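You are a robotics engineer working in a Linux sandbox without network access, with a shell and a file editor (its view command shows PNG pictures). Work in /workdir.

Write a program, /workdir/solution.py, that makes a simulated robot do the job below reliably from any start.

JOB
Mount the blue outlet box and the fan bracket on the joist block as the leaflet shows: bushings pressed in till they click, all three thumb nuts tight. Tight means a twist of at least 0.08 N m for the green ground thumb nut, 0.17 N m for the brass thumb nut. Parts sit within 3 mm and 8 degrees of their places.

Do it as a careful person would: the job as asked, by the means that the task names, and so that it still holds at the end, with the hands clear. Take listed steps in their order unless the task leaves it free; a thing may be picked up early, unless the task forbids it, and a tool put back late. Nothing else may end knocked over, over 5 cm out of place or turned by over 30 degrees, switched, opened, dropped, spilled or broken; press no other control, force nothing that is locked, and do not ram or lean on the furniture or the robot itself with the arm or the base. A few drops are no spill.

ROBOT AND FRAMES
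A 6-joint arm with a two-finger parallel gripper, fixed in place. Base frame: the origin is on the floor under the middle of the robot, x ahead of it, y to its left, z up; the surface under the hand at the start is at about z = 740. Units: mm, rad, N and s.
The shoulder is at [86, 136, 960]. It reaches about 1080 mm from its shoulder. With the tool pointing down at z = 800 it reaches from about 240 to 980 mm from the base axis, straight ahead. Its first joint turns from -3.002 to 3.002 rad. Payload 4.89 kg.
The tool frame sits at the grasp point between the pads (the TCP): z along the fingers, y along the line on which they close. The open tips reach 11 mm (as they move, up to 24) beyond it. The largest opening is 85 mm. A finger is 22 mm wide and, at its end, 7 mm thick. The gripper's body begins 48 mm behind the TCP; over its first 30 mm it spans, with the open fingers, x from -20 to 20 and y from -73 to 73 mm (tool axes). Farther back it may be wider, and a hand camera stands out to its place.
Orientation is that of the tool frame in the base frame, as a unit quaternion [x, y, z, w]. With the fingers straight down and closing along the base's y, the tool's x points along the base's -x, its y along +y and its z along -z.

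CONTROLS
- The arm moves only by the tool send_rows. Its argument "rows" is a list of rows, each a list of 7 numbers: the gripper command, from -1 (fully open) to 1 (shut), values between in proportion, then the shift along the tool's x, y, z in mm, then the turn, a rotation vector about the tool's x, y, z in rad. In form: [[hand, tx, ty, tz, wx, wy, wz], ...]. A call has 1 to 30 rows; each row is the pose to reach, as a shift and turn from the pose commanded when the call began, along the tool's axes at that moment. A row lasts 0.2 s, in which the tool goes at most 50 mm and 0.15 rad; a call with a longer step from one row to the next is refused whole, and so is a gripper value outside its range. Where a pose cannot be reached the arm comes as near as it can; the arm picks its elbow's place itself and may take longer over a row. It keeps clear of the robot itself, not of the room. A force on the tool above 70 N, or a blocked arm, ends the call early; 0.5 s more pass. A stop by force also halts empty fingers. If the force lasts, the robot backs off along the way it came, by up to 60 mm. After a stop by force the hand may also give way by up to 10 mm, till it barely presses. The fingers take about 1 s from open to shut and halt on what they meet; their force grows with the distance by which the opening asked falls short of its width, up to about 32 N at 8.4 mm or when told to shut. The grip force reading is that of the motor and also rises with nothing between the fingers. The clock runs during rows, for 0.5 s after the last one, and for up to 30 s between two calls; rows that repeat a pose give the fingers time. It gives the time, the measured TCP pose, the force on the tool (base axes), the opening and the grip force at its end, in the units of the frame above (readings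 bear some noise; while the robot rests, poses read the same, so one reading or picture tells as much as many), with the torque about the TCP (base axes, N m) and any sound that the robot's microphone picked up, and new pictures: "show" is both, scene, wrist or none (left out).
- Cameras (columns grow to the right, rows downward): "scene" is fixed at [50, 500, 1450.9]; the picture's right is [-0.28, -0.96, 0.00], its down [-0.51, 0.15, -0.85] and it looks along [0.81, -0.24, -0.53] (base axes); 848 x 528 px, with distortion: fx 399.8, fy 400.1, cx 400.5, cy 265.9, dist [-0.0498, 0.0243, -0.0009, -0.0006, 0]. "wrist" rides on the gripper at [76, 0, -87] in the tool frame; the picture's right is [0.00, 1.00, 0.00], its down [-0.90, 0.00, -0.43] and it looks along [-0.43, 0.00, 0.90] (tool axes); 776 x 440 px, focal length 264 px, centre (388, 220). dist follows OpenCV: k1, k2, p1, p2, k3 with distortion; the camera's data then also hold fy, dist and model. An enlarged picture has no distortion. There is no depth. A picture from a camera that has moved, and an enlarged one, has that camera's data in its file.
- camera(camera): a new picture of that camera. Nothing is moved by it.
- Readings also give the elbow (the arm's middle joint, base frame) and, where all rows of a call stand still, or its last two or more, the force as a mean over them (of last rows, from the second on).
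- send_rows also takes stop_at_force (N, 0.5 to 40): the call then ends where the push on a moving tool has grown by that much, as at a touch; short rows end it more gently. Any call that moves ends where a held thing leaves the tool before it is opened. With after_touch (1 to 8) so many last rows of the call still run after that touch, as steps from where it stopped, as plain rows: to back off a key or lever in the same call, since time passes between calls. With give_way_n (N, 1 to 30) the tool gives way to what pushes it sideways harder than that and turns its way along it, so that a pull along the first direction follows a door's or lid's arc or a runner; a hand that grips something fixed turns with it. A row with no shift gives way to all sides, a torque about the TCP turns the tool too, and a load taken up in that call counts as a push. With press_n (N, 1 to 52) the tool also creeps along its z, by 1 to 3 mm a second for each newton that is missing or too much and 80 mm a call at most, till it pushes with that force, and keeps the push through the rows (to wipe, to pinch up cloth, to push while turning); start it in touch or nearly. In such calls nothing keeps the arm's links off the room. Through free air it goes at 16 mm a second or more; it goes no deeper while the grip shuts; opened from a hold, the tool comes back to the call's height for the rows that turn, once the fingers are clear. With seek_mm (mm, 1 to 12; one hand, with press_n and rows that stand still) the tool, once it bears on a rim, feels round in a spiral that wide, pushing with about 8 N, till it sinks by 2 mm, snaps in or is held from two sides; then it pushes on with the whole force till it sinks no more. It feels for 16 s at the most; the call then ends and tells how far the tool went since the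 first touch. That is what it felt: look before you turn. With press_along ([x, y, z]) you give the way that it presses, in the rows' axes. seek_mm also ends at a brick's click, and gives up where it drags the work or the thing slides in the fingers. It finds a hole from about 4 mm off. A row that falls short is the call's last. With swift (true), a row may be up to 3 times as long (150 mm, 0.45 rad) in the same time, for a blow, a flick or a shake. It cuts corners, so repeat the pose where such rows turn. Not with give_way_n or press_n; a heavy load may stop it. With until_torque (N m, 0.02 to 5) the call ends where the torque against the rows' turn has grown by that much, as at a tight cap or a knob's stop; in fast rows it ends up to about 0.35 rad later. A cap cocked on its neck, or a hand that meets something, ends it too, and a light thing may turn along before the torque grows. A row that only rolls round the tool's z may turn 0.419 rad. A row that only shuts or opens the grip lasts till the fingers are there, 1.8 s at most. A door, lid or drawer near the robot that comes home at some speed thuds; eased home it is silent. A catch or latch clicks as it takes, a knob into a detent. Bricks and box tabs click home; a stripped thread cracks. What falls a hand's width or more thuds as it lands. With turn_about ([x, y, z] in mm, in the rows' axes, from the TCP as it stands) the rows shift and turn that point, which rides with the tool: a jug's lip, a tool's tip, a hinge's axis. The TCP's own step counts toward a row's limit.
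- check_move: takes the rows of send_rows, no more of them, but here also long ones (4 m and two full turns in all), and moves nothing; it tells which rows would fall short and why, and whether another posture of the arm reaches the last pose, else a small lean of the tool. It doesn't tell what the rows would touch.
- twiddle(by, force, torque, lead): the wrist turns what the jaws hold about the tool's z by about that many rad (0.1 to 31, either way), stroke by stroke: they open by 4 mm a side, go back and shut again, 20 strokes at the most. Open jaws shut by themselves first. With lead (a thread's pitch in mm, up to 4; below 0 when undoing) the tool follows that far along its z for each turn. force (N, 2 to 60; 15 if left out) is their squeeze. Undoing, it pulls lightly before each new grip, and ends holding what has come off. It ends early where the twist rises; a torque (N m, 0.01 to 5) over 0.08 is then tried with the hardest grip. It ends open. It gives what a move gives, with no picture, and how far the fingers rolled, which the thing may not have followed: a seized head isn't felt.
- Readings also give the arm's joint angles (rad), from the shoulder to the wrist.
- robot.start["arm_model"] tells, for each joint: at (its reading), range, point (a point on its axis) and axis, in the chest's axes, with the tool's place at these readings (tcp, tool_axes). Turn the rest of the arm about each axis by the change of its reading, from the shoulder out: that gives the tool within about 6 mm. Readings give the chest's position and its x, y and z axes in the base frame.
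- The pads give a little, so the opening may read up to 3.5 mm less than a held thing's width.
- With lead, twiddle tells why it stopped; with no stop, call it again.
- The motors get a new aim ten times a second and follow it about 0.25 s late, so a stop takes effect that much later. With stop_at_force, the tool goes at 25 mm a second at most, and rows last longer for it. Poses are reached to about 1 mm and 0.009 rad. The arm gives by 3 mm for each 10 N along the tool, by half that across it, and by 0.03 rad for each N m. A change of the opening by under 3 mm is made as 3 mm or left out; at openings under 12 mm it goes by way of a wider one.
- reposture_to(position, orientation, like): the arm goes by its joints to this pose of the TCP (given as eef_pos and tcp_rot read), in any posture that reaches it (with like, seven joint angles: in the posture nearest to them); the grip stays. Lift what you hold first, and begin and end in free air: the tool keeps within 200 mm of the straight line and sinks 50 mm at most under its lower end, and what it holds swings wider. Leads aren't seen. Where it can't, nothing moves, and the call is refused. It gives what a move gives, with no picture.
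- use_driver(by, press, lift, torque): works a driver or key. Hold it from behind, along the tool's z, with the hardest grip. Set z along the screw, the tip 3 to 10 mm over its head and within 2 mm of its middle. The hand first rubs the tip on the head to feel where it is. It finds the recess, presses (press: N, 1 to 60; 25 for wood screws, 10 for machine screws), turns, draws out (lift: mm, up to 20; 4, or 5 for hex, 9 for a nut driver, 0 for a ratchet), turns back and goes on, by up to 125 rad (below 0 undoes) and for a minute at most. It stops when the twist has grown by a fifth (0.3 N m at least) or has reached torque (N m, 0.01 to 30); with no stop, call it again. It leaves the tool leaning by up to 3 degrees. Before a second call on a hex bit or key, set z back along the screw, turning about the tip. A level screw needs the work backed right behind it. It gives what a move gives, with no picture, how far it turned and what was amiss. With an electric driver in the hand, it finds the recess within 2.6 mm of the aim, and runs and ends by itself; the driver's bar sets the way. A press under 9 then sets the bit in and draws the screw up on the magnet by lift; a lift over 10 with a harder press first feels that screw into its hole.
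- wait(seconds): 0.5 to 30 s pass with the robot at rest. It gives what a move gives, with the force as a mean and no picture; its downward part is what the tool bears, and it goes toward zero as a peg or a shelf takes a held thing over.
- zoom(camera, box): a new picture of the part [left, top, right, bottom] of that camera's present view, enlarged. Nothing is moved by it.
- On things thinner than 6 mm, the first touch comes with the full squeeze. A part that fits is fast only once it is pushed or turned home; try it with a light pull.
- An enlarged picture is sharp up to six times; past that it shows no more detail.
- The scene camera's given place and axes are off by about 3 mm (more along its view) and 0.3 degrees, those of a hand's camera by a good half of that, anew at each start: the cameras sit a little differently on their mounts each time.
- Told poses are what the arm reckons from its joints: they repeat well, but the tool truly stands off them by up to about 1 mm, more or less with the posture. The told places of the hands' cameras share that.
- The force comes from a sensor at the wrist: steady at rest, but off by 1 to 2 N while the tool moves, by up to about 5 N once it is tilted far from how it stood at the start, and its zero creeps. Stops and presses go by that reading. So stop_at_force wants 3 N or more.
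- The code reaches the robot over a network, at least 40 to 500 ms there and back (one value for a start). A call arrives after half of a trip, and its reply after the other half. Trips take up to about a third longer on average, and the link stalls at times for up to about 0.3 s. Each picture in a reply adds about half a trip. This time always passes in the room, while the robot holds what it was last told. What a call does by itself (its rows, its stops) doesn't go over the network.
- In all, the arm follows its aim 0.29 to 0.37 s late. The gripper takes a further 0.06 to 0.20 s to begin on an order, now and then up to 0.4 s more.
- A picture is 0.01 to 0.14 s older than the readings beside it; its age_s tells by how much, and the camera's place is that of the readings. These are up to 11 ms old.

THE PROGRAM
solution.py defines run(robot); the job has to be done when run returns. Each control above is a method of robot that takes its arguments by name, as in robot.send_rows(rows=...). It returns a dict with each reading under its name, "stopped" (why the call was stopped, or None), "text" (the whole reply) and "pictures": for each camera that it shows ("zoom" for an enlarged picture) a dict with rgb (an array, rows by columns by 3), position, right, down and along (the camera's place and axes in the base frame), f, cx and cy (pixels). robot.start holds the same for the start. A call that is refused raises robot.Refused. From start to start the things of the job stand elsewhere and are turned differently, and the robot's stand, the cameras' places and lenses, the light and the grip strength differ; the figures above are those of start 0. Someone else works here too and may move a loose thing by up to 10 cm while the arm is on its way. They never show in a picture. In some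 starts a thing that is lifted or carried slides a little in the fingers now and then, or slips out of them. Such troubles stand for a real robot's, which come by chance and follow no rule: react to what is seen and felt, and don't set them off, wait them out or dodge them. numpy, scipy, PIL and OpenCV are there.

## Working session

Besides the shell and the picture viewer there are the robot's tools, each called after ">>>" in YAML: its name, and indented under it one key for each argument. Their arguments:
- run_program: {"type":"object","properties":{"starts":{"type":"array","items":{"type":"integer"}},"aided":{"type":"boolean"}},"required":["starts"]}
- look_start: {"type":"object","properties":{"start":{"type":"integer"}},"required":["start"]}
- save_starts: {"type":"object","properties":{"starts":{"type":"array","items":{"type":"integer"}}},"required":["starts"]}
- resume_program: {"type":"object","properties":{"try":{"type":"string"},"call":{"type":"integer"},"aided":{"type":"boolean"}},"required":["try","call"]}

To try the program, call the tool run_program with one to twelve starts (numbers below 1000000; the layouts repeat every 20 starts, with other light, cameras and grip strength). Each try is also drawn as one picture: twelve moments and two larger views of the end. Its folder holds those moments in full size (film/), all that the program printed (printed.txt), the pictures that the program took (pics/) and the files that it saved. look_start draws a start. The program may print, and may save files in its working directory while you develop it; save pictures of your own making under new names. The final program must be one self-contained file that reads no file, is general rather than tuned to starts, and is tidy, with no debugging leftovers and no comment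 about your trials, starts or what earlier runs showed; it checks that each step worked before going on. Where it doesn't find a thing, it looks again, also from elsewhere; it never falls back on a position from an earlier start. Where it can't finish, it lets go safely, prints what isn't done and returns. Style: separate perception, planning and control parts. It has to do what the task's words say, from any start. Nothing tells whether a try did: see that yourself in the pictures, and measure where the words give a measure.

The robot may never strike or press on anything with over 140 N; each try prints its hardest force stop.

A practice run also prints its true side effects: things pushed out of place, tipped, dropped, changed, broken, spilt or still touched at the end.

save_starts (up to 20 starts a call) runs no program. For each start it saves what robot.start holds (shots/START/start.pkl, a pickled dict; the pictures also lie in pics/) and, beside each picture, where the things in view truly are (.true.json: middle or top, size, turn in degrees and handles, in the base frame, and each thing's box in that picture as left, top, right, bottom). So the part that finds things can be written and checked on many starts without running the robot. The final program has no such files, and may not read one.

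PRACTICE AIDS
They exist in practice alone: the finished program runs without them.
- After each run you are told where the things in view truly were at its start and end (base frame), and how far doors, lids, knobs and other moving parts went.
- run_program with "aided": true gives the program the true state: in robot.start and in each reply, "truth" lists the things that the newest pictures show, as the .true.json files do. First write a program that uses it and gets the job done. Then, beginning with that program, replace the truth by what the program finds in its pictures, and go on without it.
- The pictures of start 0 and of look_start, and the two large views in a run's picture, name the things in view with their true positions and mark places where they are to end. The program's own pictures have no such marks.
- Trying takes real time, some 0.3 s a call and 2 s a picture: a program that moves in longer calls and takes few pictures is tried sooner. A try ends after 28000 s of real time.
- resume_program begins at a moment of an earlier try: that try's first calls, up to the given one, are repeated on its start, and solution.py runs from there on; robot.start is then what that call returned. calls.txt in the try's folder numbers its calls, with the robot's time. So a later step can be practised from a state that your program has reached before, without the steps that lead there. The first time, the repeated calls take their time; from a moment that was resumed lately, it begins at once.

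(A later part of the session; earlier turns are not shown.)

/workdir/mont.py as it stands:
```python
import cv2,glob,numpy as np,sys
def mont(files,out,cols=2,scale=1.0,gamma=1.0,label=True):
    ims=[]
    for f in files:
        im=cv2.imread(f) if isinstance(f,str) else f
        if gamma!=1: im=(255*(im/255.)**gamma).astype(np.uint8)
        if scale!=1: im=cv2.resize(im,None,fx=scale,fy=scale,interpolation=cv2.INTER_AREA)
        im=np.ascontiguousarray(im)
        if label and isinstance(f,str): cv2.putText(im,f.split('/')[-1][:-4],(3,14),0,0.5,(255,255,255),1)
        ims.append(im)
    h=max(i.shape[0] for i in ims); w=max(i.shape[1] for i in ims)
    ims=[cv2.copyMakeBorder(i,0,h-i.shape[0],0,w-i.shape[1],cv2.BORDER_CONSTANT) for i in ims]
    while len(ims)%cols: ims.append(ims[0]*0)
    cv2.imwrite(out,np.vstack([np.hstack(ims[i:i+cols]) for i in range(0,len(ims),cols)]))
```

```bash
cd /workdir; cat src/c_vision.py src/e_bench.py
```

```text
# ======================================================================================
# Perception: pictures and model fitting
# ======================================================================================

Body = namedtuple('Body', 'shape pose')
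Fit = namedtuple('Fit', 'pose support merit')


class View:
    """A picture of the hand camera, with the camera's pose and what hides things in it."""

    def __init__(self, picture, tcp, mount, opening):
        axes = np.array([picture[name] for name in ('right', 'down', 'along')], float).T
        self.tool = pose(Rotation.from_matrix(axes).as_matrix() @ CAMERA_MOUNT[:3, :3].T, tcp)
        self.pose = self.tool @ mount
        self.hand = Body(fingers(round(opening)), self.tool)
        self.rgb = np.asarray(picture['rgb'], np.float32)
        self.f, self.centre = picture['f'], np.array([picture['cx'], picture['cy']]) - 0.5
        self.size = np.array(self.rgb.shape[1::-1])
        self.screens = []
        self.slopes = {}

    @property
    def eye(self):
        return self.pose[:3, 3]

    def project(self, points):
        local = carry(inverse(self.pose), points)
        return self.centre + self.f * local[..., :2] / np.maximum(local[..., 2:], 1e-3)

    def ray(self, pixels):
        flat = (np.asarray(pixels, float) - self.centre) / self.f
        return unit(np.concatenate([flat, np.ones_like(flat[..., :1])], -1)) @ self.pose[:3, :3].T

    def on_plane(self, pixels, z):
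        rays = self.ray(pixels)
        return self.eye + rays * (z - self.eye[2]) / rays[..., 2:]

    def holds(self, pixels, margin=0):
        return ((pixels >= margin) & (pixels <= self.size - 1 - margin)).all(-1)

    def scale_at(self, point):
        """Pixels per mm at a point."""
        return self.f / carry(inverse(self.pose), point)[2]

    def gradient(self, blur):
        """The colour gradient along columns and rows, in units of the picture's grain."""
        if blur not in self.slopes:
            smooth = cv2.GaussianBlur(self.rgb, (0, 0), blur)
            gx, gy = (cv2.Sobel(smooth, cv2.CV_32F, *order) for order in ((1, 0), (0, 1)))
            grain = np.percentile(np.sqrt((gx * gx + gy * gy).sum(2))[::3, ::3], 40) + 1.0
            self.slopes[blur] = gx / np.float32(grain), gy / np.float32(grain)
        return self.slopes[blur]

    def directions(self, shrink):
        """The edges' doubled direction as (cos, sin) in a shrunk picture; 0 where it is plain."""
        if ('directions', shrink) not in self.slopes:
            small = cv2.resize(self.rgb, None, fx=shrink, fy=shrink, interpolation=cv2.INTER_AREA)
            small = cv2.GaussianBlur(small, (0, 0), 0.7)
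            gx, gy = (cv2.Sobel(small, cv2.CV_32F, *order) for order in ((1, 0), (0, 1)))
            xx, yy, xy = (gx * gx).sum(2), (gy * gy).sum(2), (gx * gy).sum(2)
            grain = 9 * np.percentile(xx + yy, 40) + 400
            field = np.dstack([xx - yy, 2 * xy]) / (xx + yy + grain)[..., None]
            self.slopes['directions', shrink] = cv2.GaussianBlur(field, (0, 0), 0.7)
        return self.slopes['directions', shrink]

    def screened(self, points):
        hidden = np.zeros(len(points), bool)
        for shape, place in [self.hand] + self.screens:
            back = inverse(place)
            hidden[~hidden] = shape.hides(carry(back, points[~hidden]), carry(back, self.eye))
        return hidden


def sample(image, pixels):
    pixels = np.asarray(pixels, np.float32)
    return cv2.remap(image, pixels[..., 0], pixels[..., 1], cv2.INTER_LINEAR,
                     borderMode=cv2.BORDER_REPLICATE)


def visible_edges(view, shape, place):
    points, tangents = shape.edges_from(carry(inverse(place), view.eye))
    world = carry(place, points)
    seen = view.holds(view.project(world), 4)
    seen[seen] = ~view.screened(world[seen])
    return points[seen], tangents[seen]


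def draw_edges(view, place, points, tangents):
    """Where edge points fall in the picture, and their normals there."""
    pixels = view.project(carry(place, points))
    along = unit(view.project(carry(place, points + 0.1 * tangents)) - pixels)
    return pixels, np.stack([-along[..., 1], along[..., 0]], -1)


def find_edges(view, pixels, normals, reach):
    """For each point: the offset along its normal to the likeliest edge, and a weight."""
    steps = np.arange(-np.ceil(reach) - 1, np.ceil(reach) + 1.5)
    grid = pixels[:, None] + steps[:, None] * normals[:, None]
    gx, gy = (sample(image, grid) for image in view.gradient(1.2))
    nx, ny = normals[:, 0, None, None], normals[:, 1, None, None]
    across = np.linalg.norm(gx * nx + gy * ny, axis=-1)
    lengthwise = np.linalg.norm(gx * ny - gy * nx, axis=-1)
    before, here, after = across[:, :-2], across[:, 1:-1], across[:, 2:]
    peak = (here > before) & (here >= after) & (here > 1.8 * lengthwise[:, 1:-1]) & (here > 1.8)
    weight = peak * here ** 2 / (here ** 2 + 9)
    best = np.argmax(weight * np.exp(-(steps[1:-1] / reach) ** 2 * 1.5), 1)
    a, b, c = (profile[np.arange(len(best)), best] for profile in (before, here, after))
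    offsets = steps[1:-1][best] + np.clip((c - a) / np.maximum(2 * (2 * b - a - c), 1e-6), -1, 1)
    return offsets, weight[np.arange(len(best)), best]


def edge_equations(view, place, points, tangents, reach):
    """Misfits (px), weights, and their derivatives by the body's and the camera's twist."""
    pixels, normals = draw_edges(view, place, points, tangents)
    offsets, weights = find_edges(view, pixels, normals, reach)
    relative = inverse(view.pose) @ place
    local = carry(relative, points)
    slope = np.c_[normals, -(normals * local[:, :2]).sum(1) / local[:, 2]] * view.f / local[:, 2:]
    own = slope @ relative[:3, :3]
    weights = weights / (1 + (offsets / (0.35 * reach)) ** 2)
    return (offsets, weights, np.c_[own, np.cross(points, own)],
            -np.c_[slope, np.cross(local, slope)])


def fit_pose(views, shape, place, reach=2.0, spread=(4, 4, 4, 0.2, 0.2, 0.2)):
    """Draws a shape onto the edges in the views, from a guess that is within reach (mm).

    spread tells how far each coordinate may leave the guess, in the shape's frame.
    support is the share of the visible edges that the pictures confirm; merit weighs the
    confirmed edges against the missing ones, to compare two fits of one shape.
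    """
    guess, prior = place, np.diag(1 / np.square(spread))
    scales = [view.scale_at(carry(place, shape.middle)) for view in views]
    for step, share in enumerate((1, 1, 0.7, 0.5, 0.35, 0.25, 0.15, 0.1, 0, 0)):
        if step in (0, 3, 7):
            edges = [visible_edges(view, shape, place) for view in views]
        matrix, vector = prior.copy(), -prior @ untwist(inverse(guess) @ place)
        confirmed = 0.0
        for view, scale, (points, tangents) in zip(views, scales, edges):
            if len(points):
                pixels = max(2.5, 0.25 * scale, share * reach * scale)
                offsets, weights, slopes, _ = edge_equations(view, place, points, tangents, pixels)
                matrix += slopes.T * weights @ slopes / pixels ** 2
                vector += slopes.T * weights @ offsets / pixels ** 2
                confirmed += np.minimum(2 * weights, 1).sum()
        place = place @ twist(np.linalg.solve(matrix, vector))
    count = sum(len(points) for points, _ in edges)
    return Fit(place, confirmed / max(count, 30), confirmed - 0.45 * count)


def slide(view, shape, guess, radius, normal=Z):
    """Slides a guess across the picture, within a plane, to where its edges match best."""
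    middle = carry(guess, shape.middle)
    scale = view.scale_at(middle)
    shrink = min(1.0, 1 / round(max(1, 2 * scale * shape.radius ** 0.6 / 7)) * 2)
    points, tangents = shape.edges_from(carry(inverse(guess), view.eye))
    pixels, normals = draw_edges(view, guess, points, tangents)
    doubled = np.c_[normals[:, 0] ** 2 - normals[:, 1] ** 2, 2 * normals[:, 0] * normals[:, 1]]
    span = int(np.ceil(radius * scale * shrink))
    field = np.pad(view.directions(shrink), ((2 * span + 1,) * 2, (2 * span + 1,) * 2, (0, 0)))
    corners = np.round((pixels + 0.5) * shrink - 0.5).astype(int) + span + 1
    corners = np.clip(corners, 0, np.array(field.shape[1::-1]) - 2 * span - 1)
    windows = np.lib.stride_tricks.sliding_window_view(field, (2 * span + 1,) * 2, (0, 1))
    scores = np.tensordot(doubled, windows[corners[:, 1], corners[:, 0]], 2)
    row, column = np.unravel_index(np.argmax(scores), scores.shape)
    ray = view.ray(view.project(middle) + (np.array([column, row]) - span) / shrink)
    moved = view.eye + ray * ((middle - view.eye) @ normal) / (ray @ normal)
    return scores[row, column] - 0.12 * len(points), shift(moved - middle) @ guess


def rock(view, shape, score, place, normal):
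    """Turns a match about its own axes, in ever smaller steps, while that improves it."""
    for angle in np.array([8, 4, 2]) * DEG:
        for axis, sign in product((Z, X, Y), (1, -1)):
            turned = place @ shift(shape.middle) @ turn(sign * angle * axis) @ shift(-shape.middle)
            score, place = max((score, place), slide(view, shape, turned, 6, normal),
                               key=lambda match: match[0])
    return place


def search(views, shape, guesses, radius, normal=Z, keep=4):
    """Fits of the most promising guesses, the best first. The first view leads."""
    matches = sorted((slide(views[0], shape, guess, radius, normal) for guess in guesses),
                     key=lambda match: -match[0])[:keep]
    fits = []
    for score, place in matches:
        if shape.radius > 40:
            place = rock(views[0], shape, score, place, normal)
        fit = fit_pose(views[:1], shape, place, 1.2 + shape.radius / 40, (6, 6, 6, 0.3, 0.3, 0.3))
        fits.append(fit_pose(views, shape, fit.pose, 1.5))
    return sorted(fits, key=lambda fit: -fit.merit)


def calibrate(views, shape, place):
    """The camera's true place on the hand, and the pose of the fixed shape in the views."""
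    correction = np.eye(4)
    prior = np.diag(np.r_[np.zeros(6), 1 / np.square([2, 2, 2, 0.004, 0.004, 0.004])])
    edges = [visible_edges(view, shape, place) for view in views]
    for reach in (10, 10, 8, 6, 4, 4, 3, 3, 3):
        matrix, vector = prior.copy(), -prior @ np.r_[np.zeros(6), untwist(correction)]
        for view, (points, tangents) in zip(views, edges):
            offsets, weights, own, lens = edge_equations(view, place, points, tangents, reach)
            slopes = np.c_[own, lens]
            matrix += slopes.T * weights @ slopes / reach ** 2
            vector += slopes.T * weights @ offsets / reach ** 2
        change = np.linalg.solve(matrix, vector)
        place, correction = place @ twist(change[:6]), correction @ twist(change[6:])
        for view in views:
            view.pose = view.tool @ CAMERA_MOUNT @ correction
    return CAMERA_MOUNT @ correction, place


# ======================================================================================
# Planning: what stands where, and where the arm can go
# ======================================================================================

class Trouble(Exception):
    """A step did not work as planned."""


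class Thing:
    """A loose part, or what may be one."""

    def __init__(self, kind, place, support=0.0):
        self.kind, self.pose, self.support = kind, place, support

    @property
    def body(self):
        return Body(self.kind.shape, self.pose)

    @property
    def middle(self):
        return carry(self.pose, self.kind.shape.middle)


def gaps(bodies, points, limit):
    """The distances of points from the nearest body, up to a limit."""
    result = np.full(len(points), float(limit))
    for shape, place in bodies:
        near = ((points - carry(place, shape.middle)) ** 2).sum(1) < (shape.radius + limit) ** 2
        if near.any():
            result[near] = np.minimum(result[near],
                                      shape.distance(carry(inverse(place), points[near])))
    return result


class Bench:
    """The work place: table, board and block, the parts on them, and the room's other things."""

    CELL = 8.0
    CORNER = np.array([-480.0, -880.0, TABLE_TOP])
    CELLS = (150, 220, 70)

    def __init__(self, block):
        self.block = block
        self.frame = shift(block[:3, 3]) @ turn(heading(block[:3, 0]) * Z)
        self.loose, self.mounted = [], []
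        self.room = np.full(self.CELLS, 200, np.float32)

    @property
    def table(self):
        return self.frame[2, 3] + TABLE_TOP

    def standing(self, but=None):
        """The block and the parts, mounted or loose."""
        return ([Body(BLOCK, self.block), Body(BLOCK_FOOT, self.frame)]
                + [thing.body for thing in self.mounted + self.loose if thing is not but])

    def set_heights(self, heights):
        """Takes a map of how far the room's other things rise over the table."""
        levels = (np.arange(self.CELLS[2]) + 0.5) * self.CELL
        taken = heights[..., None] > levels
        outside, inside = (ndimage.distance_transform_edt(mask) for mask in (~taken, taken))
        self.room = (np.where(taken, 0.5 - inside, outside - 0.5) * self.CELL).astype(np.float32)

    def room_gaps(self, points):
        cells = (carry(inverse(self.frame), points) - self.CORNER) / self.CELL - 0.5
        return ndimage.map_coordinates(self.room, cells.T, order=1, mode='nearest')

    def ground_gaps(self, points):
        return np.minimum(BOARD.distance(carry(inverse(self.frame), points)),
                          points[:, 2] - self.table)

    def gaps(self, points, but=None, limit=40):
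        """Distances from the table and from all things of the kit."""
        return np.minimum(gaps(self.standing(but), points, limit), self.ground_gaps(points))

    def hit(self, start, direction):
        """Where a ray first meets the table, the board, the block or what is mounted on it."""
        fixed = [Body(BOARD, self.frame)] + self.standing()[:2 + len(self.mounted)]
        end = (self.table - start[2]) / direction[2]
        steps = np.arange(end, max(0, end + 170 / direction[2]), -0.5)[::-1]
        points = start + steps[:, None] * direction
        inside = gaps(fixed, points, 1) < 0
        return points[np.argmax(inside) if inside.any() else -1]

    def ground(self, point):
        return self.hit(np.r_[point[:2], self.table + 170], -Z)[2]

    def open_sight(self, eye, point, but=None):
        """Whether nothing stands between an eye and a point."""
        line = point + np.arange(25, length(eye - point), 3)[:, None] * unit(eye - point)
        return self.gaps(line, but).min() > 5 and self.room_gaps(line).min() > 0


class Kinematics:
    """The arm's joints, from the robot's own description of them."""

    def __init__(self, start):
        model = start['arm_model']
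        self.used = [i for i, axis in enumerate(model['axis']) if any(axis)]
        self.chest = pose(np.array(start['chest axes']).T, start['chest position'])
        self.at, self.range, self.points, self.axes = (
            np.array(model[name], float)[self.used] for name in ('at', 'range', 'point', 'axis'))
        self.tool = pose(Rotation.from_matrix(np.array(model['tool_axes']).T).as_matrix(),
                         model['tcp'])
        elbow, wrist, offset, _ = self.points[2:]
        knuckle = carry(self.tool, -242 * Z)
        self.balls = [(2, np.linspace(elbow, wrist, 7)), (3, np.linspace(wrist, offset, 3)),
                      (4, np.linspace(offset, knuckle, 3))]

    def links(self, joints):
        link, links = self.chest, []
        for angle, point, axis in zip(joints - self.at, self.points, self.axes):
            step = turn(angle * unit(axis))
            step[:3, 3] = point - step[:3, :3] @ point
            link = link @ step
            links.append(link)
        return links

    def forward(self, joints):
        return self.links(joints)[-1] @ self.tool

    def spine(self, joints):
        """Points in the middle of the forearm and the wrist."""
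        links = self.links(joints)
        return np.vstack([carry(links[index], points) for index, points in self.balls])

    def solve(self, goal, joints=None):
        """The joint angles for a tool pose, elbow up; None where it is out of easy reach."""
        if joints is None:
            wrist = carry(goal, -242 * Z)
            base = heading(wrist[:2] - self.points[0, :2]) - 135 / length(wrist[:2])
            upright = swing(goal[:3, 2], -Z) @ goal
            joints = np.array([base, 0.2, 1.9, 2.1, np.pi / 2,
                               wrap(base - heading(-upright[:3, 0]))])
        for _ in range(25):
            links = self.links(joints)
            tool = links[-1] @ self.tool
            miss = np.r_[goal[:3, 3] - tool[:3, 3],
                         300 * cv2.Rodrigues(goal[:3, :3] @ tool[:3, :3].T)[0].ravel()]
            if length(miss) < 0.05:
                joints[5] = wrap(joints[5])
                easy = ((joints > self.range[:, 0] + 0.06) & (joints < self.range[:, 1] - 0.06))
                return joints if easy.all() and joints[2] > 0.3 and np.sin(joints[4]) > 0.3 else None
            axes = np.array([link[:3, :3] @ axis for link, axis in zip(links, self.axes)])
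            arms = tool[:3, 3] - [carry(link, point) for link, point in zip(links, self.points)]
            slopes = np.c_[np.cross(axes, arms), 300 * axes].T
            step = np.linalg.solve(slopes.T @ slopes + 4 * np.eye(6), slopes.T @ miss)
            joints = joints + step / max(1, np.abs(step).max() / 0.5)
        return None
```

```bash
cd /workdir; cat src/f_plan.py src/g_arm.py dev.py
```

```text
# tool: the hand's pose; opening: the jaws' on the way there; lean: the angle about the tool's y
# between the fingers and the part's axis (0: straight, so it can be mounted as it is held).
Grasp = namedtuple('Grasp', 'tool opening lean')
# grip: the part's pose in the tool frame.
Load = namedtuple('Load', 'thing grip')

CAMERA_UP_LIMIT, CAMERA_DOWN_LIMIT = 60 * DEG, 36 * DEG
STANDOFF = 40.0


def hand_down(facing):
    """The hand pointing down, its camera looking towards a heading."""
    return turn(facing * Z) @ turn(np.pi * Y)


def right_way_up(kind, place):
    if kind.flips and place[2, 2] < 0:
        return place @ shift(kind.shape.middle) @ turn(np.pi * X) @ shift(-kind.shape.middle)
    return place


def cheapest(options, extra_cost):
    """The option of least cost, from (cost, option) pairs and a dear function that adds to it."""
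    best, least = None, np.inf
    for cost, option in sorted(options, key=lambda pair: pair[0]):
        if cost >= least:
            break
        cost += extra_cost(option)
        if cost < least:
            best, least = option, cost
    return best


class Planner:
    """Chooses ways, viewpoints, grasps and places that keep the arm clear of everything."""

    def __init__(self, kinematics, bench):
        self.kinematics, self.bench = kinematics, bench

    def arm_gap(self, joints):
        spine = self.kinematics.spine(joints)
        return min(self.bench.gaps(spine, limit=90).min(), self.bench.room_gaps(spine).min()) - 52

    def crowding(self, tools, opening, but=None, wanted=8.0):
        """The cost of coming nearer to things than wanted; infinite for a touch or out of reach."""
        points, margins = hand_points(round(opening))
        nearest = wanted
        for tool in tools:
            world = carry(tool, points)
            if (self.bench.ground_gaps(world) - margins).min() < 0:
                return np.inf
            kit = (gaps(self.bench.standing(but), world, 30) - margins).min()
            joints = self.kinematics.solve(tool) if kit >= 0 else None
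            if joints is None or self.kinematics.spine(joints)[:, 2].min() < self.bench.table + 70:
                return np.inf
            room = (self.bench.room_gaps(world) - margins).min()
            nearest = min(nearest, kit, room, self.arm_gap(joints))
        return wanted - nearest + 3 * max(0, -nearest)

    def way_gap(self, way, opening, load):
        """The least gap along a way, given as joint angles."""
        points, least = hand_points(round(opening))[0][::3], np.inf
        if load:
            points = np.vstack([points, carry(load.grip, load.thing.kind.shape.points[::2])])
        for joints in way:
            world = carry(self.kinematics.forward(joints), points)
            least = min(least, self.bench.gaps(world, load and load.thing).min(),
                        self.bench.room_gaps(world).min(), self.arm_gap(joints) + 10)
        return least

    def rise(self, start, height):
        """Joint angles from a pose up to a height, drawing in where the arm is stretched."""
        way, place = [self.kinematics.solve(start)], start
        while way[0] is not None and place[2, 3] < height - 0.1:
            up = min(20, height - place[2, 3]) * Z
            inward = unit(place[:3, 3] * (-1, -1, 0))
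            steps = (shift(up + pull * inward) @ place for pull in (0, 8, 20, -15))
            solved = ((step, self.kinematics.solve(step, way[-1])) for step in steps)
            place, joints = next(((p, j) for p, j in solved if j is not None), (None, None))
            if joints is None:
                break
            way.append(joints)
        return way

    def way(self, start, goal, opening, load=None):
        """Poses from start to goal: up, across as low as is safe, and down."""
        best, widest = None, -np.inf
        for height in max(start[2, 3], goal[2, 3]) + np.array([0, 35, 70, 110, 160, 220, 280]):
            up, down = self.rise(start, height), self.rise(goal, height)[::-1]
            if up[0] is None or down[-1] is None:
                break
            turning = np.abs(down[0] - up[-1]) * (50, 50, 40, 20, 20, 7)
            across = np.linspace(up[-1], down[0], 3 + int(turning.max()))
            ends = min(self.way_gap([end], opening, load) for end in (up[0], down[-1]))
            gap = self.way_gap(across, opening, load)
            gap += min(0, self.way_gap(up + down, opening, load) - min(ends, 15) + 2)
            if length(start[:3, 3] - goal[:3, 3]) < 25 and gap > ends - 3:
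                gap = np.inf
            if gap > widest + 3:
                best, widest = up + list(across[1:-1]) + down, gap
            if gap > 20:
                break
        if best is None:
            raise Trouble('no way leads there')
        return [self.kinematics.forward(joints) for joints in best[1:-1]] + [goal]

    def viewpoint(self, point, distance, opening, facing=None, slant=25 * DEG, pitch=0.0, but=None):
        """A hand pose from which the camera sees a point, as nearly as possible as asked.

        slant is the angle of the line of sight from the plumb line, pitch that of the fingers.
        """
        facing = heading(point) if facing is None else facing
        options = []
        for aside, steeper, lean, farther in product(range(-150, 181, 30), (0, -15, 12, 25),
                                                     (0, 15, -15, 30), (1, 1.25, 1.55, 2)):
            sight, fingers_out = slant + steeper * DEG, pitch + lean * DEG
            if -8 * DEG < sight - fingers_out < 39 * DEG:
                hand = hand_down(facing + aside * DEG)
                eye = point - distance * farther * (hand @ turn(-sight * Y))[:3, 2]
                tool = hand @ turn(-fingers_out * Y)
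                tool[:3, 3] = eye - tool[:3, :3] @ CAMERA_MOUNT[:3, 3]
                cost = abs(aside) / 15 + abs(steeper) / 5 + abs(lean) / 5 + 12 * (farther - 1)
                options.append((cost, tool))

        def extra_cost(tool):
            hidden = not self.bench.open_sight(carry(tool, CAMERA_MOUNT[:3, 3]), point, but)
            return self.crowding([tool], opening, wanted=22) + 25 * hidden

        tool = cheapest(options, extra_cost)
        if tool is None:
            raise Trouble('no viewpoint within reach')
        return tool

    def grasp(self, thing, shunned=()):
        """The best grasp of a part, unlike those that have failed."""
        kind = thing.kind
        options = large_grasps(thing) if kind in LARGE else round_grasps(thing)
        outward = unit(thing.middle * (1, 1, 0))
        options = [(cost + 2 * (1 + grasp.tool[:3, 0] @ outward) + 2 * tilt_of(-grasp.tool)
                    + sum(15 for old in shunned if length((old - grasp.tool)[:3, :3]) < 0.6), grasp)
                   for cost, grasp in options]

        def extra_cost(grasp):
            closed = self.crowding([grasp.tool], kind.width, thing, wanted=0)
            if closed == np.inf:
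                return closed
            way = [grasp.tool @ shift(0, 0, -back) for back in (0, STANDOFF / 2, STANDOFF)]
            return closed + self.crowding(way, grasp.opening, thing)

        grasp = cheapest(options, extra_cost)
        if grasp is None:
            raise Trouble(f'the hand cannot get at the {kind.name}')
        return grasp

    def set_down(self, load, near):
        """A hand pose that stands the held part on a free spot, as upright as the hand allows."""
        bench, kind = self.bench, load.thing.kind
        lean = np.arctan2(load.grip[0, 2], -load.grip[2, 2])
        pitch = np.clip(lean, -CAMERA_DOWN_LIMIT, CAMERA_UP_LIMIT)
        spots = carry(bench.frame, [(x, y, TABLE_TOP + 12) for x in range(-230, 130, 20)
                                    for y in range(-420, 460, 20)])
        local = carry(inverse(bench.frame), spots)
        edge = np.abs(np.maximum(np.abs(local[:, 0] - 25) - 120, np.abs(local[:, 1]) - 360))
        space = np.minimum(gaps(bench.standing(load.thing), spots, 130), bench.room_gaps(spots))
        reach = np.hypot(spots[:, 0], spots[:, 1])
        costs = (np.linalg.norm(spots - near, axis=1) / 60 + np.maximum(110 - space, 0) / 6
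                 + np.maximum(np.abs(reach - 590) - 130, 0) / 8)
        costs[(edge < kind.shape.radius + 18) | (space < kind.shape.radius + 25)] = np.inf
        options = []
        for index in np.argsort(costs)[:40]:
            for aside, less in product(range(-150, 181, 30), (0, 6, 15)):
                eased = pitch - np.sign(pitch) * min(abs(pitch), less * DEG)
                tool = hand_down(heading(spots[index]) + aside * DEG) @ turn(eased * Y)
                part = carry(tool @ load.grip, kind.shape.points)
                pads = carry(tool, fingers(round(kind.width)).points)
                tool[:2, 3] = spots[index, :2] - part.mean(0)[:2]
                tool[2, 3] = bench.ground(spots[index]) - min(part[:, 2].min(), pads[:, 2].min()) + 2
                options.append((costs[index] + abs(aside) / 45 + less, tool))
        tool = cheapest(options, lambda tool: self.crowding(
            [tool, shift(25 * Z) @ tool, tool @ shift(0, 0, -STANDOFF)], kind.width + 10,
            load.thing, wanted=15))
        if tool is None:
            raise Trouble(f'no room to set the {kind.name} down')
        return tool

    def seat_turn(self, load, seats, opening, lift):
        """Of the like poses of a part on its seat, the one at which the hand has most room."""
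        options = []
        for seat in seats:
            tool = shift(lift * Z) @ seat @ inverse(load.grip)
            options.append((1 + tool[:3, 0] @ unit(seat[:3, 3] * (1, 1, 0)), (seat, tool)))
        best = cheapest(options, lambda option: min(
            50, self.crowding([option[1]], opening, load.thing, wanted=5))
            + self.crowding([shift(70 * Z) @ option[1]], opening, load.thing, wanted=0))
        if best is None:
            raise Trouble(f'the hand cannot bring the {load.thing.kind.name} to its place')
        return best[0]


def straight_grasp(kind, place):
    """The hand along the part's axis, closing along the part's y."""
    return place @ shift(0, 0, kind.tips + tip_reach(kind.width)) @ turn(np.pi * Y)


def large_grasps(thing):
    """(cost, grasp) pairs: the bracket by its ring, the box by one of its walls."""
    kind = thing.kind
    if kind is FAN_BRACKET:
        holds = [(turn(side * np.pi * Z), 12) for side in (0, 1)]
    else:
        holds = [(turn(wall * np.pi / 2 * Z) @ shift(0, 58, 0) @ turn(side * np.pi * Z), 18)
                 for wall in range(4) for side in (0, 1)]
    return [(abs(lean) / 2 + 5 * bool(lean),
             Grasp(thing.pose @ hold @ shift(0, 0, kind.tips + 5) @ turn(lean * DEG * Y)
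                   @ straight_grasp(kind, shift(0, 0, -kind.tips - 5 + abs(lean) / 8)),
                   kind.width + spare, lean * DEG))
            for hold, spare in holds for lean in (0, -12, 12, -24, 24)]


def round_grasps(thing):
    """(cost, grasp) pairs for a turned part, however it lies."""
    kind, options = thing.kind, []
    middle = kind.shape.middle
    flipped = thing.pose @ shift(middle) @ turn(np.pi * X) @ shift(-middle)
    floor = carry(thing.pose, kind.shape.points)[:, 2].min()
    for place in (thing.pose, flipped)[:1 + kind.flips]:
        tilt = tilt_of(place)
        level = heading(place[2, :2])
        if np.sin(tilt) < 0.2:
            spins = np.arange(0, 360, 15)
        else:
            spins = np.add.outer((0, 180), (0, -12, 12, -25, 25) if tilt < 1 else (0,)).ravel()
        for spin, lean in product(spins, np.arange(-180, 181, 6)):
            part = place @ turn((level + spin * DEG) * Z)
            turned = part @ turn(np.pi * Y) @ turn(-lean * DEG * Y)
            if not (turned[2, 2] < -np.cos(CAMERA_UP_LIMIT)
                    and turned[2, 0] > -np.sin(CAMERA_DOWN_LIMIT)):
                continue
            hold = straight_grasp(kind, part) if lean == 0 else leaning_grasp(kind, part, lean, floor)
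            if hold is None:
                continue
            left = max(0, lean * DEG - CAMERA_UP_LIMIT, -lean * DEG - CAMERA_DOWN_LIMIT)
            cost = (12 + abs(lean) / 30 + 25 * left) * bool(lean) + 6 * abs(turned[2, 1])
            for spare, tight in ((12, 0), (6, 3)):
                options.append((cost + tight, Grasp(hold, kind.width + spare, lean * DEG)))
    return options


def leaning_grasp(kind, part, lean, floor):
    """The hand at an angle to the part's axis, with as much of the part as can be on the pads."""
    tool = part @ turn(np.pi * Y) @ turn(-lean * DEG * Y)
    tip = tip_reach(kind.width)
    spots = np.array([(x, 0, tip - depth) for x in np.arange(-8, 9, 1.0)
                      for depth in np.arange(0, 16, 1.0)])
    positions = carry(part, np.mean(kind.band) * Z) - spots @ tool[:3, :3].T
    corners = positions[:, None] + np.array([(x, 0, tip) for x in (-11, 11)]) @ tool[:3, :3].T
    underside = ((corners - part[:3, 3]) @ part[:3, 2]).min(1)
    along = np.linspace(-0.5, 0.5, 15)[:, None] * np.ptp(kind.band) * (part[:3, 2] @ tool[:3, :3])
    line = spots[:, None] + along
    inset = np.minimum(PAD_HALF_WIDTH - np.abs(line[..., 0]), tip - line[..., 2])
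    bearing = np.clip(inset, 0, 2.5).mean(1) / 2.5 * np.ptp(kind.band)
    merit = np.minimum(bearing, 12) + np.minimum(underside - 1, 0) * (abs(lean) <= 66)
    merit[(corners[..., 2].min(1) < floor + 1.5) | (bearing < min(3, np.ptp(kind.band) / 2))] = -99
    best = np.argmax(merit - 0.02 * np.abs(spots[:, 0]))
    return pose(tool[:3, :3], positions[best]) if merit[best] > -99 else None


# ======================================================================================
# Control
# ======================================================================================

class Arm:
    """Moves the arm to poses of the base frame and takes pictures with its camera."""

    def __init__(self, robot):
        self.robot, self.reply = robot, robot.start
        self.aim = self.pose
        self.asked = min(self.opening, FULL_OPENING)
        self.mount = CAMERA_MOUNT
        self.lens = robot.start['pictures']['wrist']

    @property
    def pose(self):
        return pose(Rotation.from_quat(self.reply['tcp_rot']).as_matrix(), self.reply['eef_pos'])

    @property
    def opening(self):
        return self.reply['opening']

    @property
    def heard(self):
        return self.reply['text'].lower()

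    def follow(self, poses, **options):
        """Runs through poses, a row each; False if a force or an obstacle ended that early."""
        grip = float(np.clip(1 - 2 * self.asked / FULL_OPENING, -1, 1))
        for first in range(0, len(poses), 30):
            part, start = poses[first:first + 30], self.aim
            rows = [[grip, *untwist(inverse(start) @ place).tolist()] for place in part]
            self.reply = self.robot.send_rows(rows=rows, **options)
            self.aim = part[-1]
            if self.reply['stopped']:
                self.aim = self.stopping_place([start] + part)
                return False
        return True

    def stopping_place(self, poses):
        """The pose that stays commanded after a stop: on the way, as far as the tool got."""
        here = self.pose
        way = [blend(a, b, share) for a, b in zip(poses, poses[1:])
               for share in np.linspace(0, 1, 2 + int(5 * length(b[:3, 3] - a[:3, 3])))]
        nearest = min(way, key=lambda place: length(place[:3, 3] - here[:3, 3])
                      + 100 * length(place[:3, :3] - here[:3, :3]))
        return nearest if length(nearest[:3, 3] - here[:3, 3]) < 3 else here

    def run_along(self, way, pace=40):
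        """Follows a dense list of poses, starting and ending gently."""
        way = [self.aim] + list(way)
        steps = [untwist(inverse(a) @ b) for a, b in zip(way, way[1:])]
        marks = np.cumsum([0] + [max(length(s[:3]) / pace, length(s[3:]) / 0.13, 1e-6)
                                 for s in steps])
        count = int(np.ceil(marks[-1])) + 2
        paces = np.minimum(np.minimum(np.arange(count), np.arange(count)[::-1]) + 1, 3) / 3
        places = np.interp(np.cumsum(paces) / paces.sum() * marks[-1], marks, range(len(way)))
        index = np.minimum(places.astype(int), len(way) - 2)
        rows = [blend(way[i], way[i + 1], place - i) for i, place in zip(index, places)]
        if not self.follow(rows + rows[-1:]) or length((self.pose - self.aim)[:3, 3]) > 5:
            self.aim = self.pose
            raise Trouble('the arm did not get where it was sent')

    def move(self, goal, pace=30):
        self.run_along([goal], pace)

    def feel(self, offset, force=4.0, pace=2.0):
        """Shifts slowly in a straight line; False if it met something on the way."""
        count = max(1, int(np.ceil(length(offset) / pace)))
        return self.follow([shift(offset * (i + 1) / count) @ self.aim for i in range(count)],
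                           stop_at_force=force)

    def settle(self, position, tolerance=0.25):
        """Corrects the aim until the TCP reads as near to a position as the arm can get it."""
        for _ in range(5):
            miss = position - self.pose[:3, 3]
            if length(miss * (1, 1, 0.4)) < tolerance:
                break
            self.follow([shift(0.7 * miss) @ self.aim] * 2)

    def grip(self, opening):
        self.asked = float(np.clip(opening, 0, FULL_OPENING))
        self.follow([self.aim] * 3)

    def view(self, picture):
        return View(picture, self.reply['eef_pos'], self.mount, self.opening)

    def wide_view(self):
        return self.view(self.robot.camera(camera='wrist')['pictures']['wrist'])

    def close_view(self, points, margin):
        """An enlarged picture that holds the points and so many mm around them."""
        local = carry(inverse(self.pose @ self.mount), np.atleast_2d(points))
        local[:, 2] = np.maximum(local[:, 2], 20)
        size = np.array(self.lens['rgb'].shape[1::-1])
        pixels = (self.lens['cx'], self.lens['cy']) + self.lens['f'] * local[:, :2] / local[:, 2:]
        around = self.lens['f'] * margin / local[:, 2:] * (1 + (local[:, :2] / local[:, 2:]) ** 2)
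        low, high = (np.clip(edge, 0, size) for edge in ((pixels - around).min(0),
                                                         (pixels + around).max(0)))
        half = size / 2 * np.clip(((high - low) / size).max(), 1 / 6, 1)
        middle = np.clip((low + high) / 2, half, size - half)
        box = np.r_[middle - half, middle + half].round().astype(int).tolist()
        return self.view(self.robot.zoom(camera='wrist', box=box)['pictures']['zoom'])
import glob,pickle,json,sys,time
_src=''.join(open(f).read() for f in sorted(glob.glob('/workdir/src/[a-y]_*.py')))
open('/tmp/_all.py','w').write(_src)
exec(compile(_src,'/tmp/_all.py','exec'))
from mont import mont
np.set_printoptions(precision=2,suppress=True,linewidth=200)
def overlay(view,bodies,gamma=0.75,crop=None):
    im=(255*(view.rgb[:,:,::-1]/255.)**gamma).astype('u1').copy()
    for shape,place in bodies:
        p,t=visible_edges(view,shape,place)
        if not len(p): continue
        px,n=draw_edges(view,place,p,t); o,w=find_edges(view,px,n,3)
        for q,ww,oo in zip(px,w,o): cv2.circle(im,tuple(int(x) for x in np.round(q*16)),20,(0,255,255) if ww>0.2 and abs(oo)<1.5 else (255,0,255),-1,cv2.LINE_AA,4)
    if crop:
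        c=view.project(carry(bodies[0][1],bodies[0][0].middle)); x=int(np.clip(c[0]-crop/2,0,im.shape[1]-crop)); im=im[:,x:x+crop]
    return im
def curve_report(views,shape,place,reach=5):
    """per-curve offsets"""
    for piece in shape.solids+shape.cuts+shape.inserts:
        for k,(pts,tan) in enumerate(piece.curves(shape.step/2)):
            if not len(pts): continue
            ok0=np.abs(shape.distance(pts))<0.31
            A=[];b=[]
            if isinstance(piece,Cone): d1=np.cross(tan,Z); d2=np.tile(Z,(len(pts),1))
            elif abs(tan[0,2])>0.9: d1=np.tile(X,(len(pts),1)); d2=np.tile(Y,(len(pts),1))
            else: d1=np.cross(tan,Z); d2=np.tile(Z,(len(pts),1))
            for v in views:
                s=ok0&~shape.hides(pts,carry(inverse(place),v.eye))&v.holds(v.project(carry(place,pts)),4)
                if not s.any(): continue
                o,w,own,_=edge_equations(v,place,pts[s],tan[s],reach)
                cols=[(own[:,:3]*d1[s]).sum(1),(own[:,:3]*d2[s]).sum(1)]
                if isinstance(piece,Cone): cols+=[own[:,0],own[:,1]] if (piece.x or piece.y) else []
                A.append(np.array(cols).T*np.sqrt(w)[:,None]); b.append(o*np.sqrt(w))
            if not A: continue
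            A=np.vstack(A);b=np.concatenate(b); n=(np.abs(A).sum(1)>0).sum()
            if n<6: continue
            x=np.linalg.solve(A.T@A+np.eye(A.shape[1]),A.T@b)
            desc=f"circle@{piece.x},{piece.y} r={(piece.r0,piece.r1)[k]} z={(piece.z0,piece.z1)[k]}" if isinstance(piece,Cone) else f"line {pts.mean(0)} n{d1[0]}"
            print('  ',desc,'->',x,f'n={n}/{len(b)}')
def fit_dims(views,build,dims,place,lens=False,reaches=(12,10,8,6,4,4,3,3,3),corr=np.eye(4),level=False,fixed=()):
    names=[n for n in dims if n not in fixed]; dims=dict(dims); d0=dict(dims)
    for reach in reaches:
        shape=build(**dims); alt=[build(**{**dims,n:dims[n]+0.001}) for n in names]
        K=12+len(names); M=np.diag(np.r_[1e-3*np.ones(3),[1e9 if level else 1]*2,1,([.25]*3+[1/0.004**2]*3 if lens else [1e12]*6),0.3*np.ones(len(names))]); b=np.zeros(K); rms=[]
        for v in views:
            eye=carry(inverse(place),v.eye)
            def allp(s):
                L=[l for pc in s.solids+s.inserts for l in pc.outline(eye,s.step)]+[c for pc in s.solids+s.cuts+s.inserts for c in pc.curves(s.step)]
                return np.vstack([l[0] for l in L]),np.vstack([l[1] for l in L])
            p,t=allp(shape); s=shape.on_surface(p)&~shape.hides(p,eye)&v.holds(v.project(carry(place,p)),4)
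            o,w,own,ln=edge_equations(v,place,p[s],t[s],reach)
            cols=[]
            for a in alt:
                q=allp(a)[0]
                cols.append((own[:,:3]*(q[s]-p[s])).sum(1)/0.001 if len(q)==len(p) else 0*o)
            J=np.c_[own,ln,np.array(cols).T]; M+=J.T*w@J; b+=J.T*w@o; rms.append(np.sqrt((w*o*o).sum()/w.sum()))
        x=np.linalg.solve(M,b); place=place@twist(x[:6])
        if lens:
            corr=corr@twist(x[6:12])
            for v in views: v.pose=v.told@corr
        for n,dx in zip(names,x[12:]): dims[n]+=dx
    print({k:round(float(v),2) for k,v in dims.items()},'rms',np.array(rms),'pose',untwist(place)*[1,1,1,1e3,1e3,1e3])
    return dims,place,corr
```

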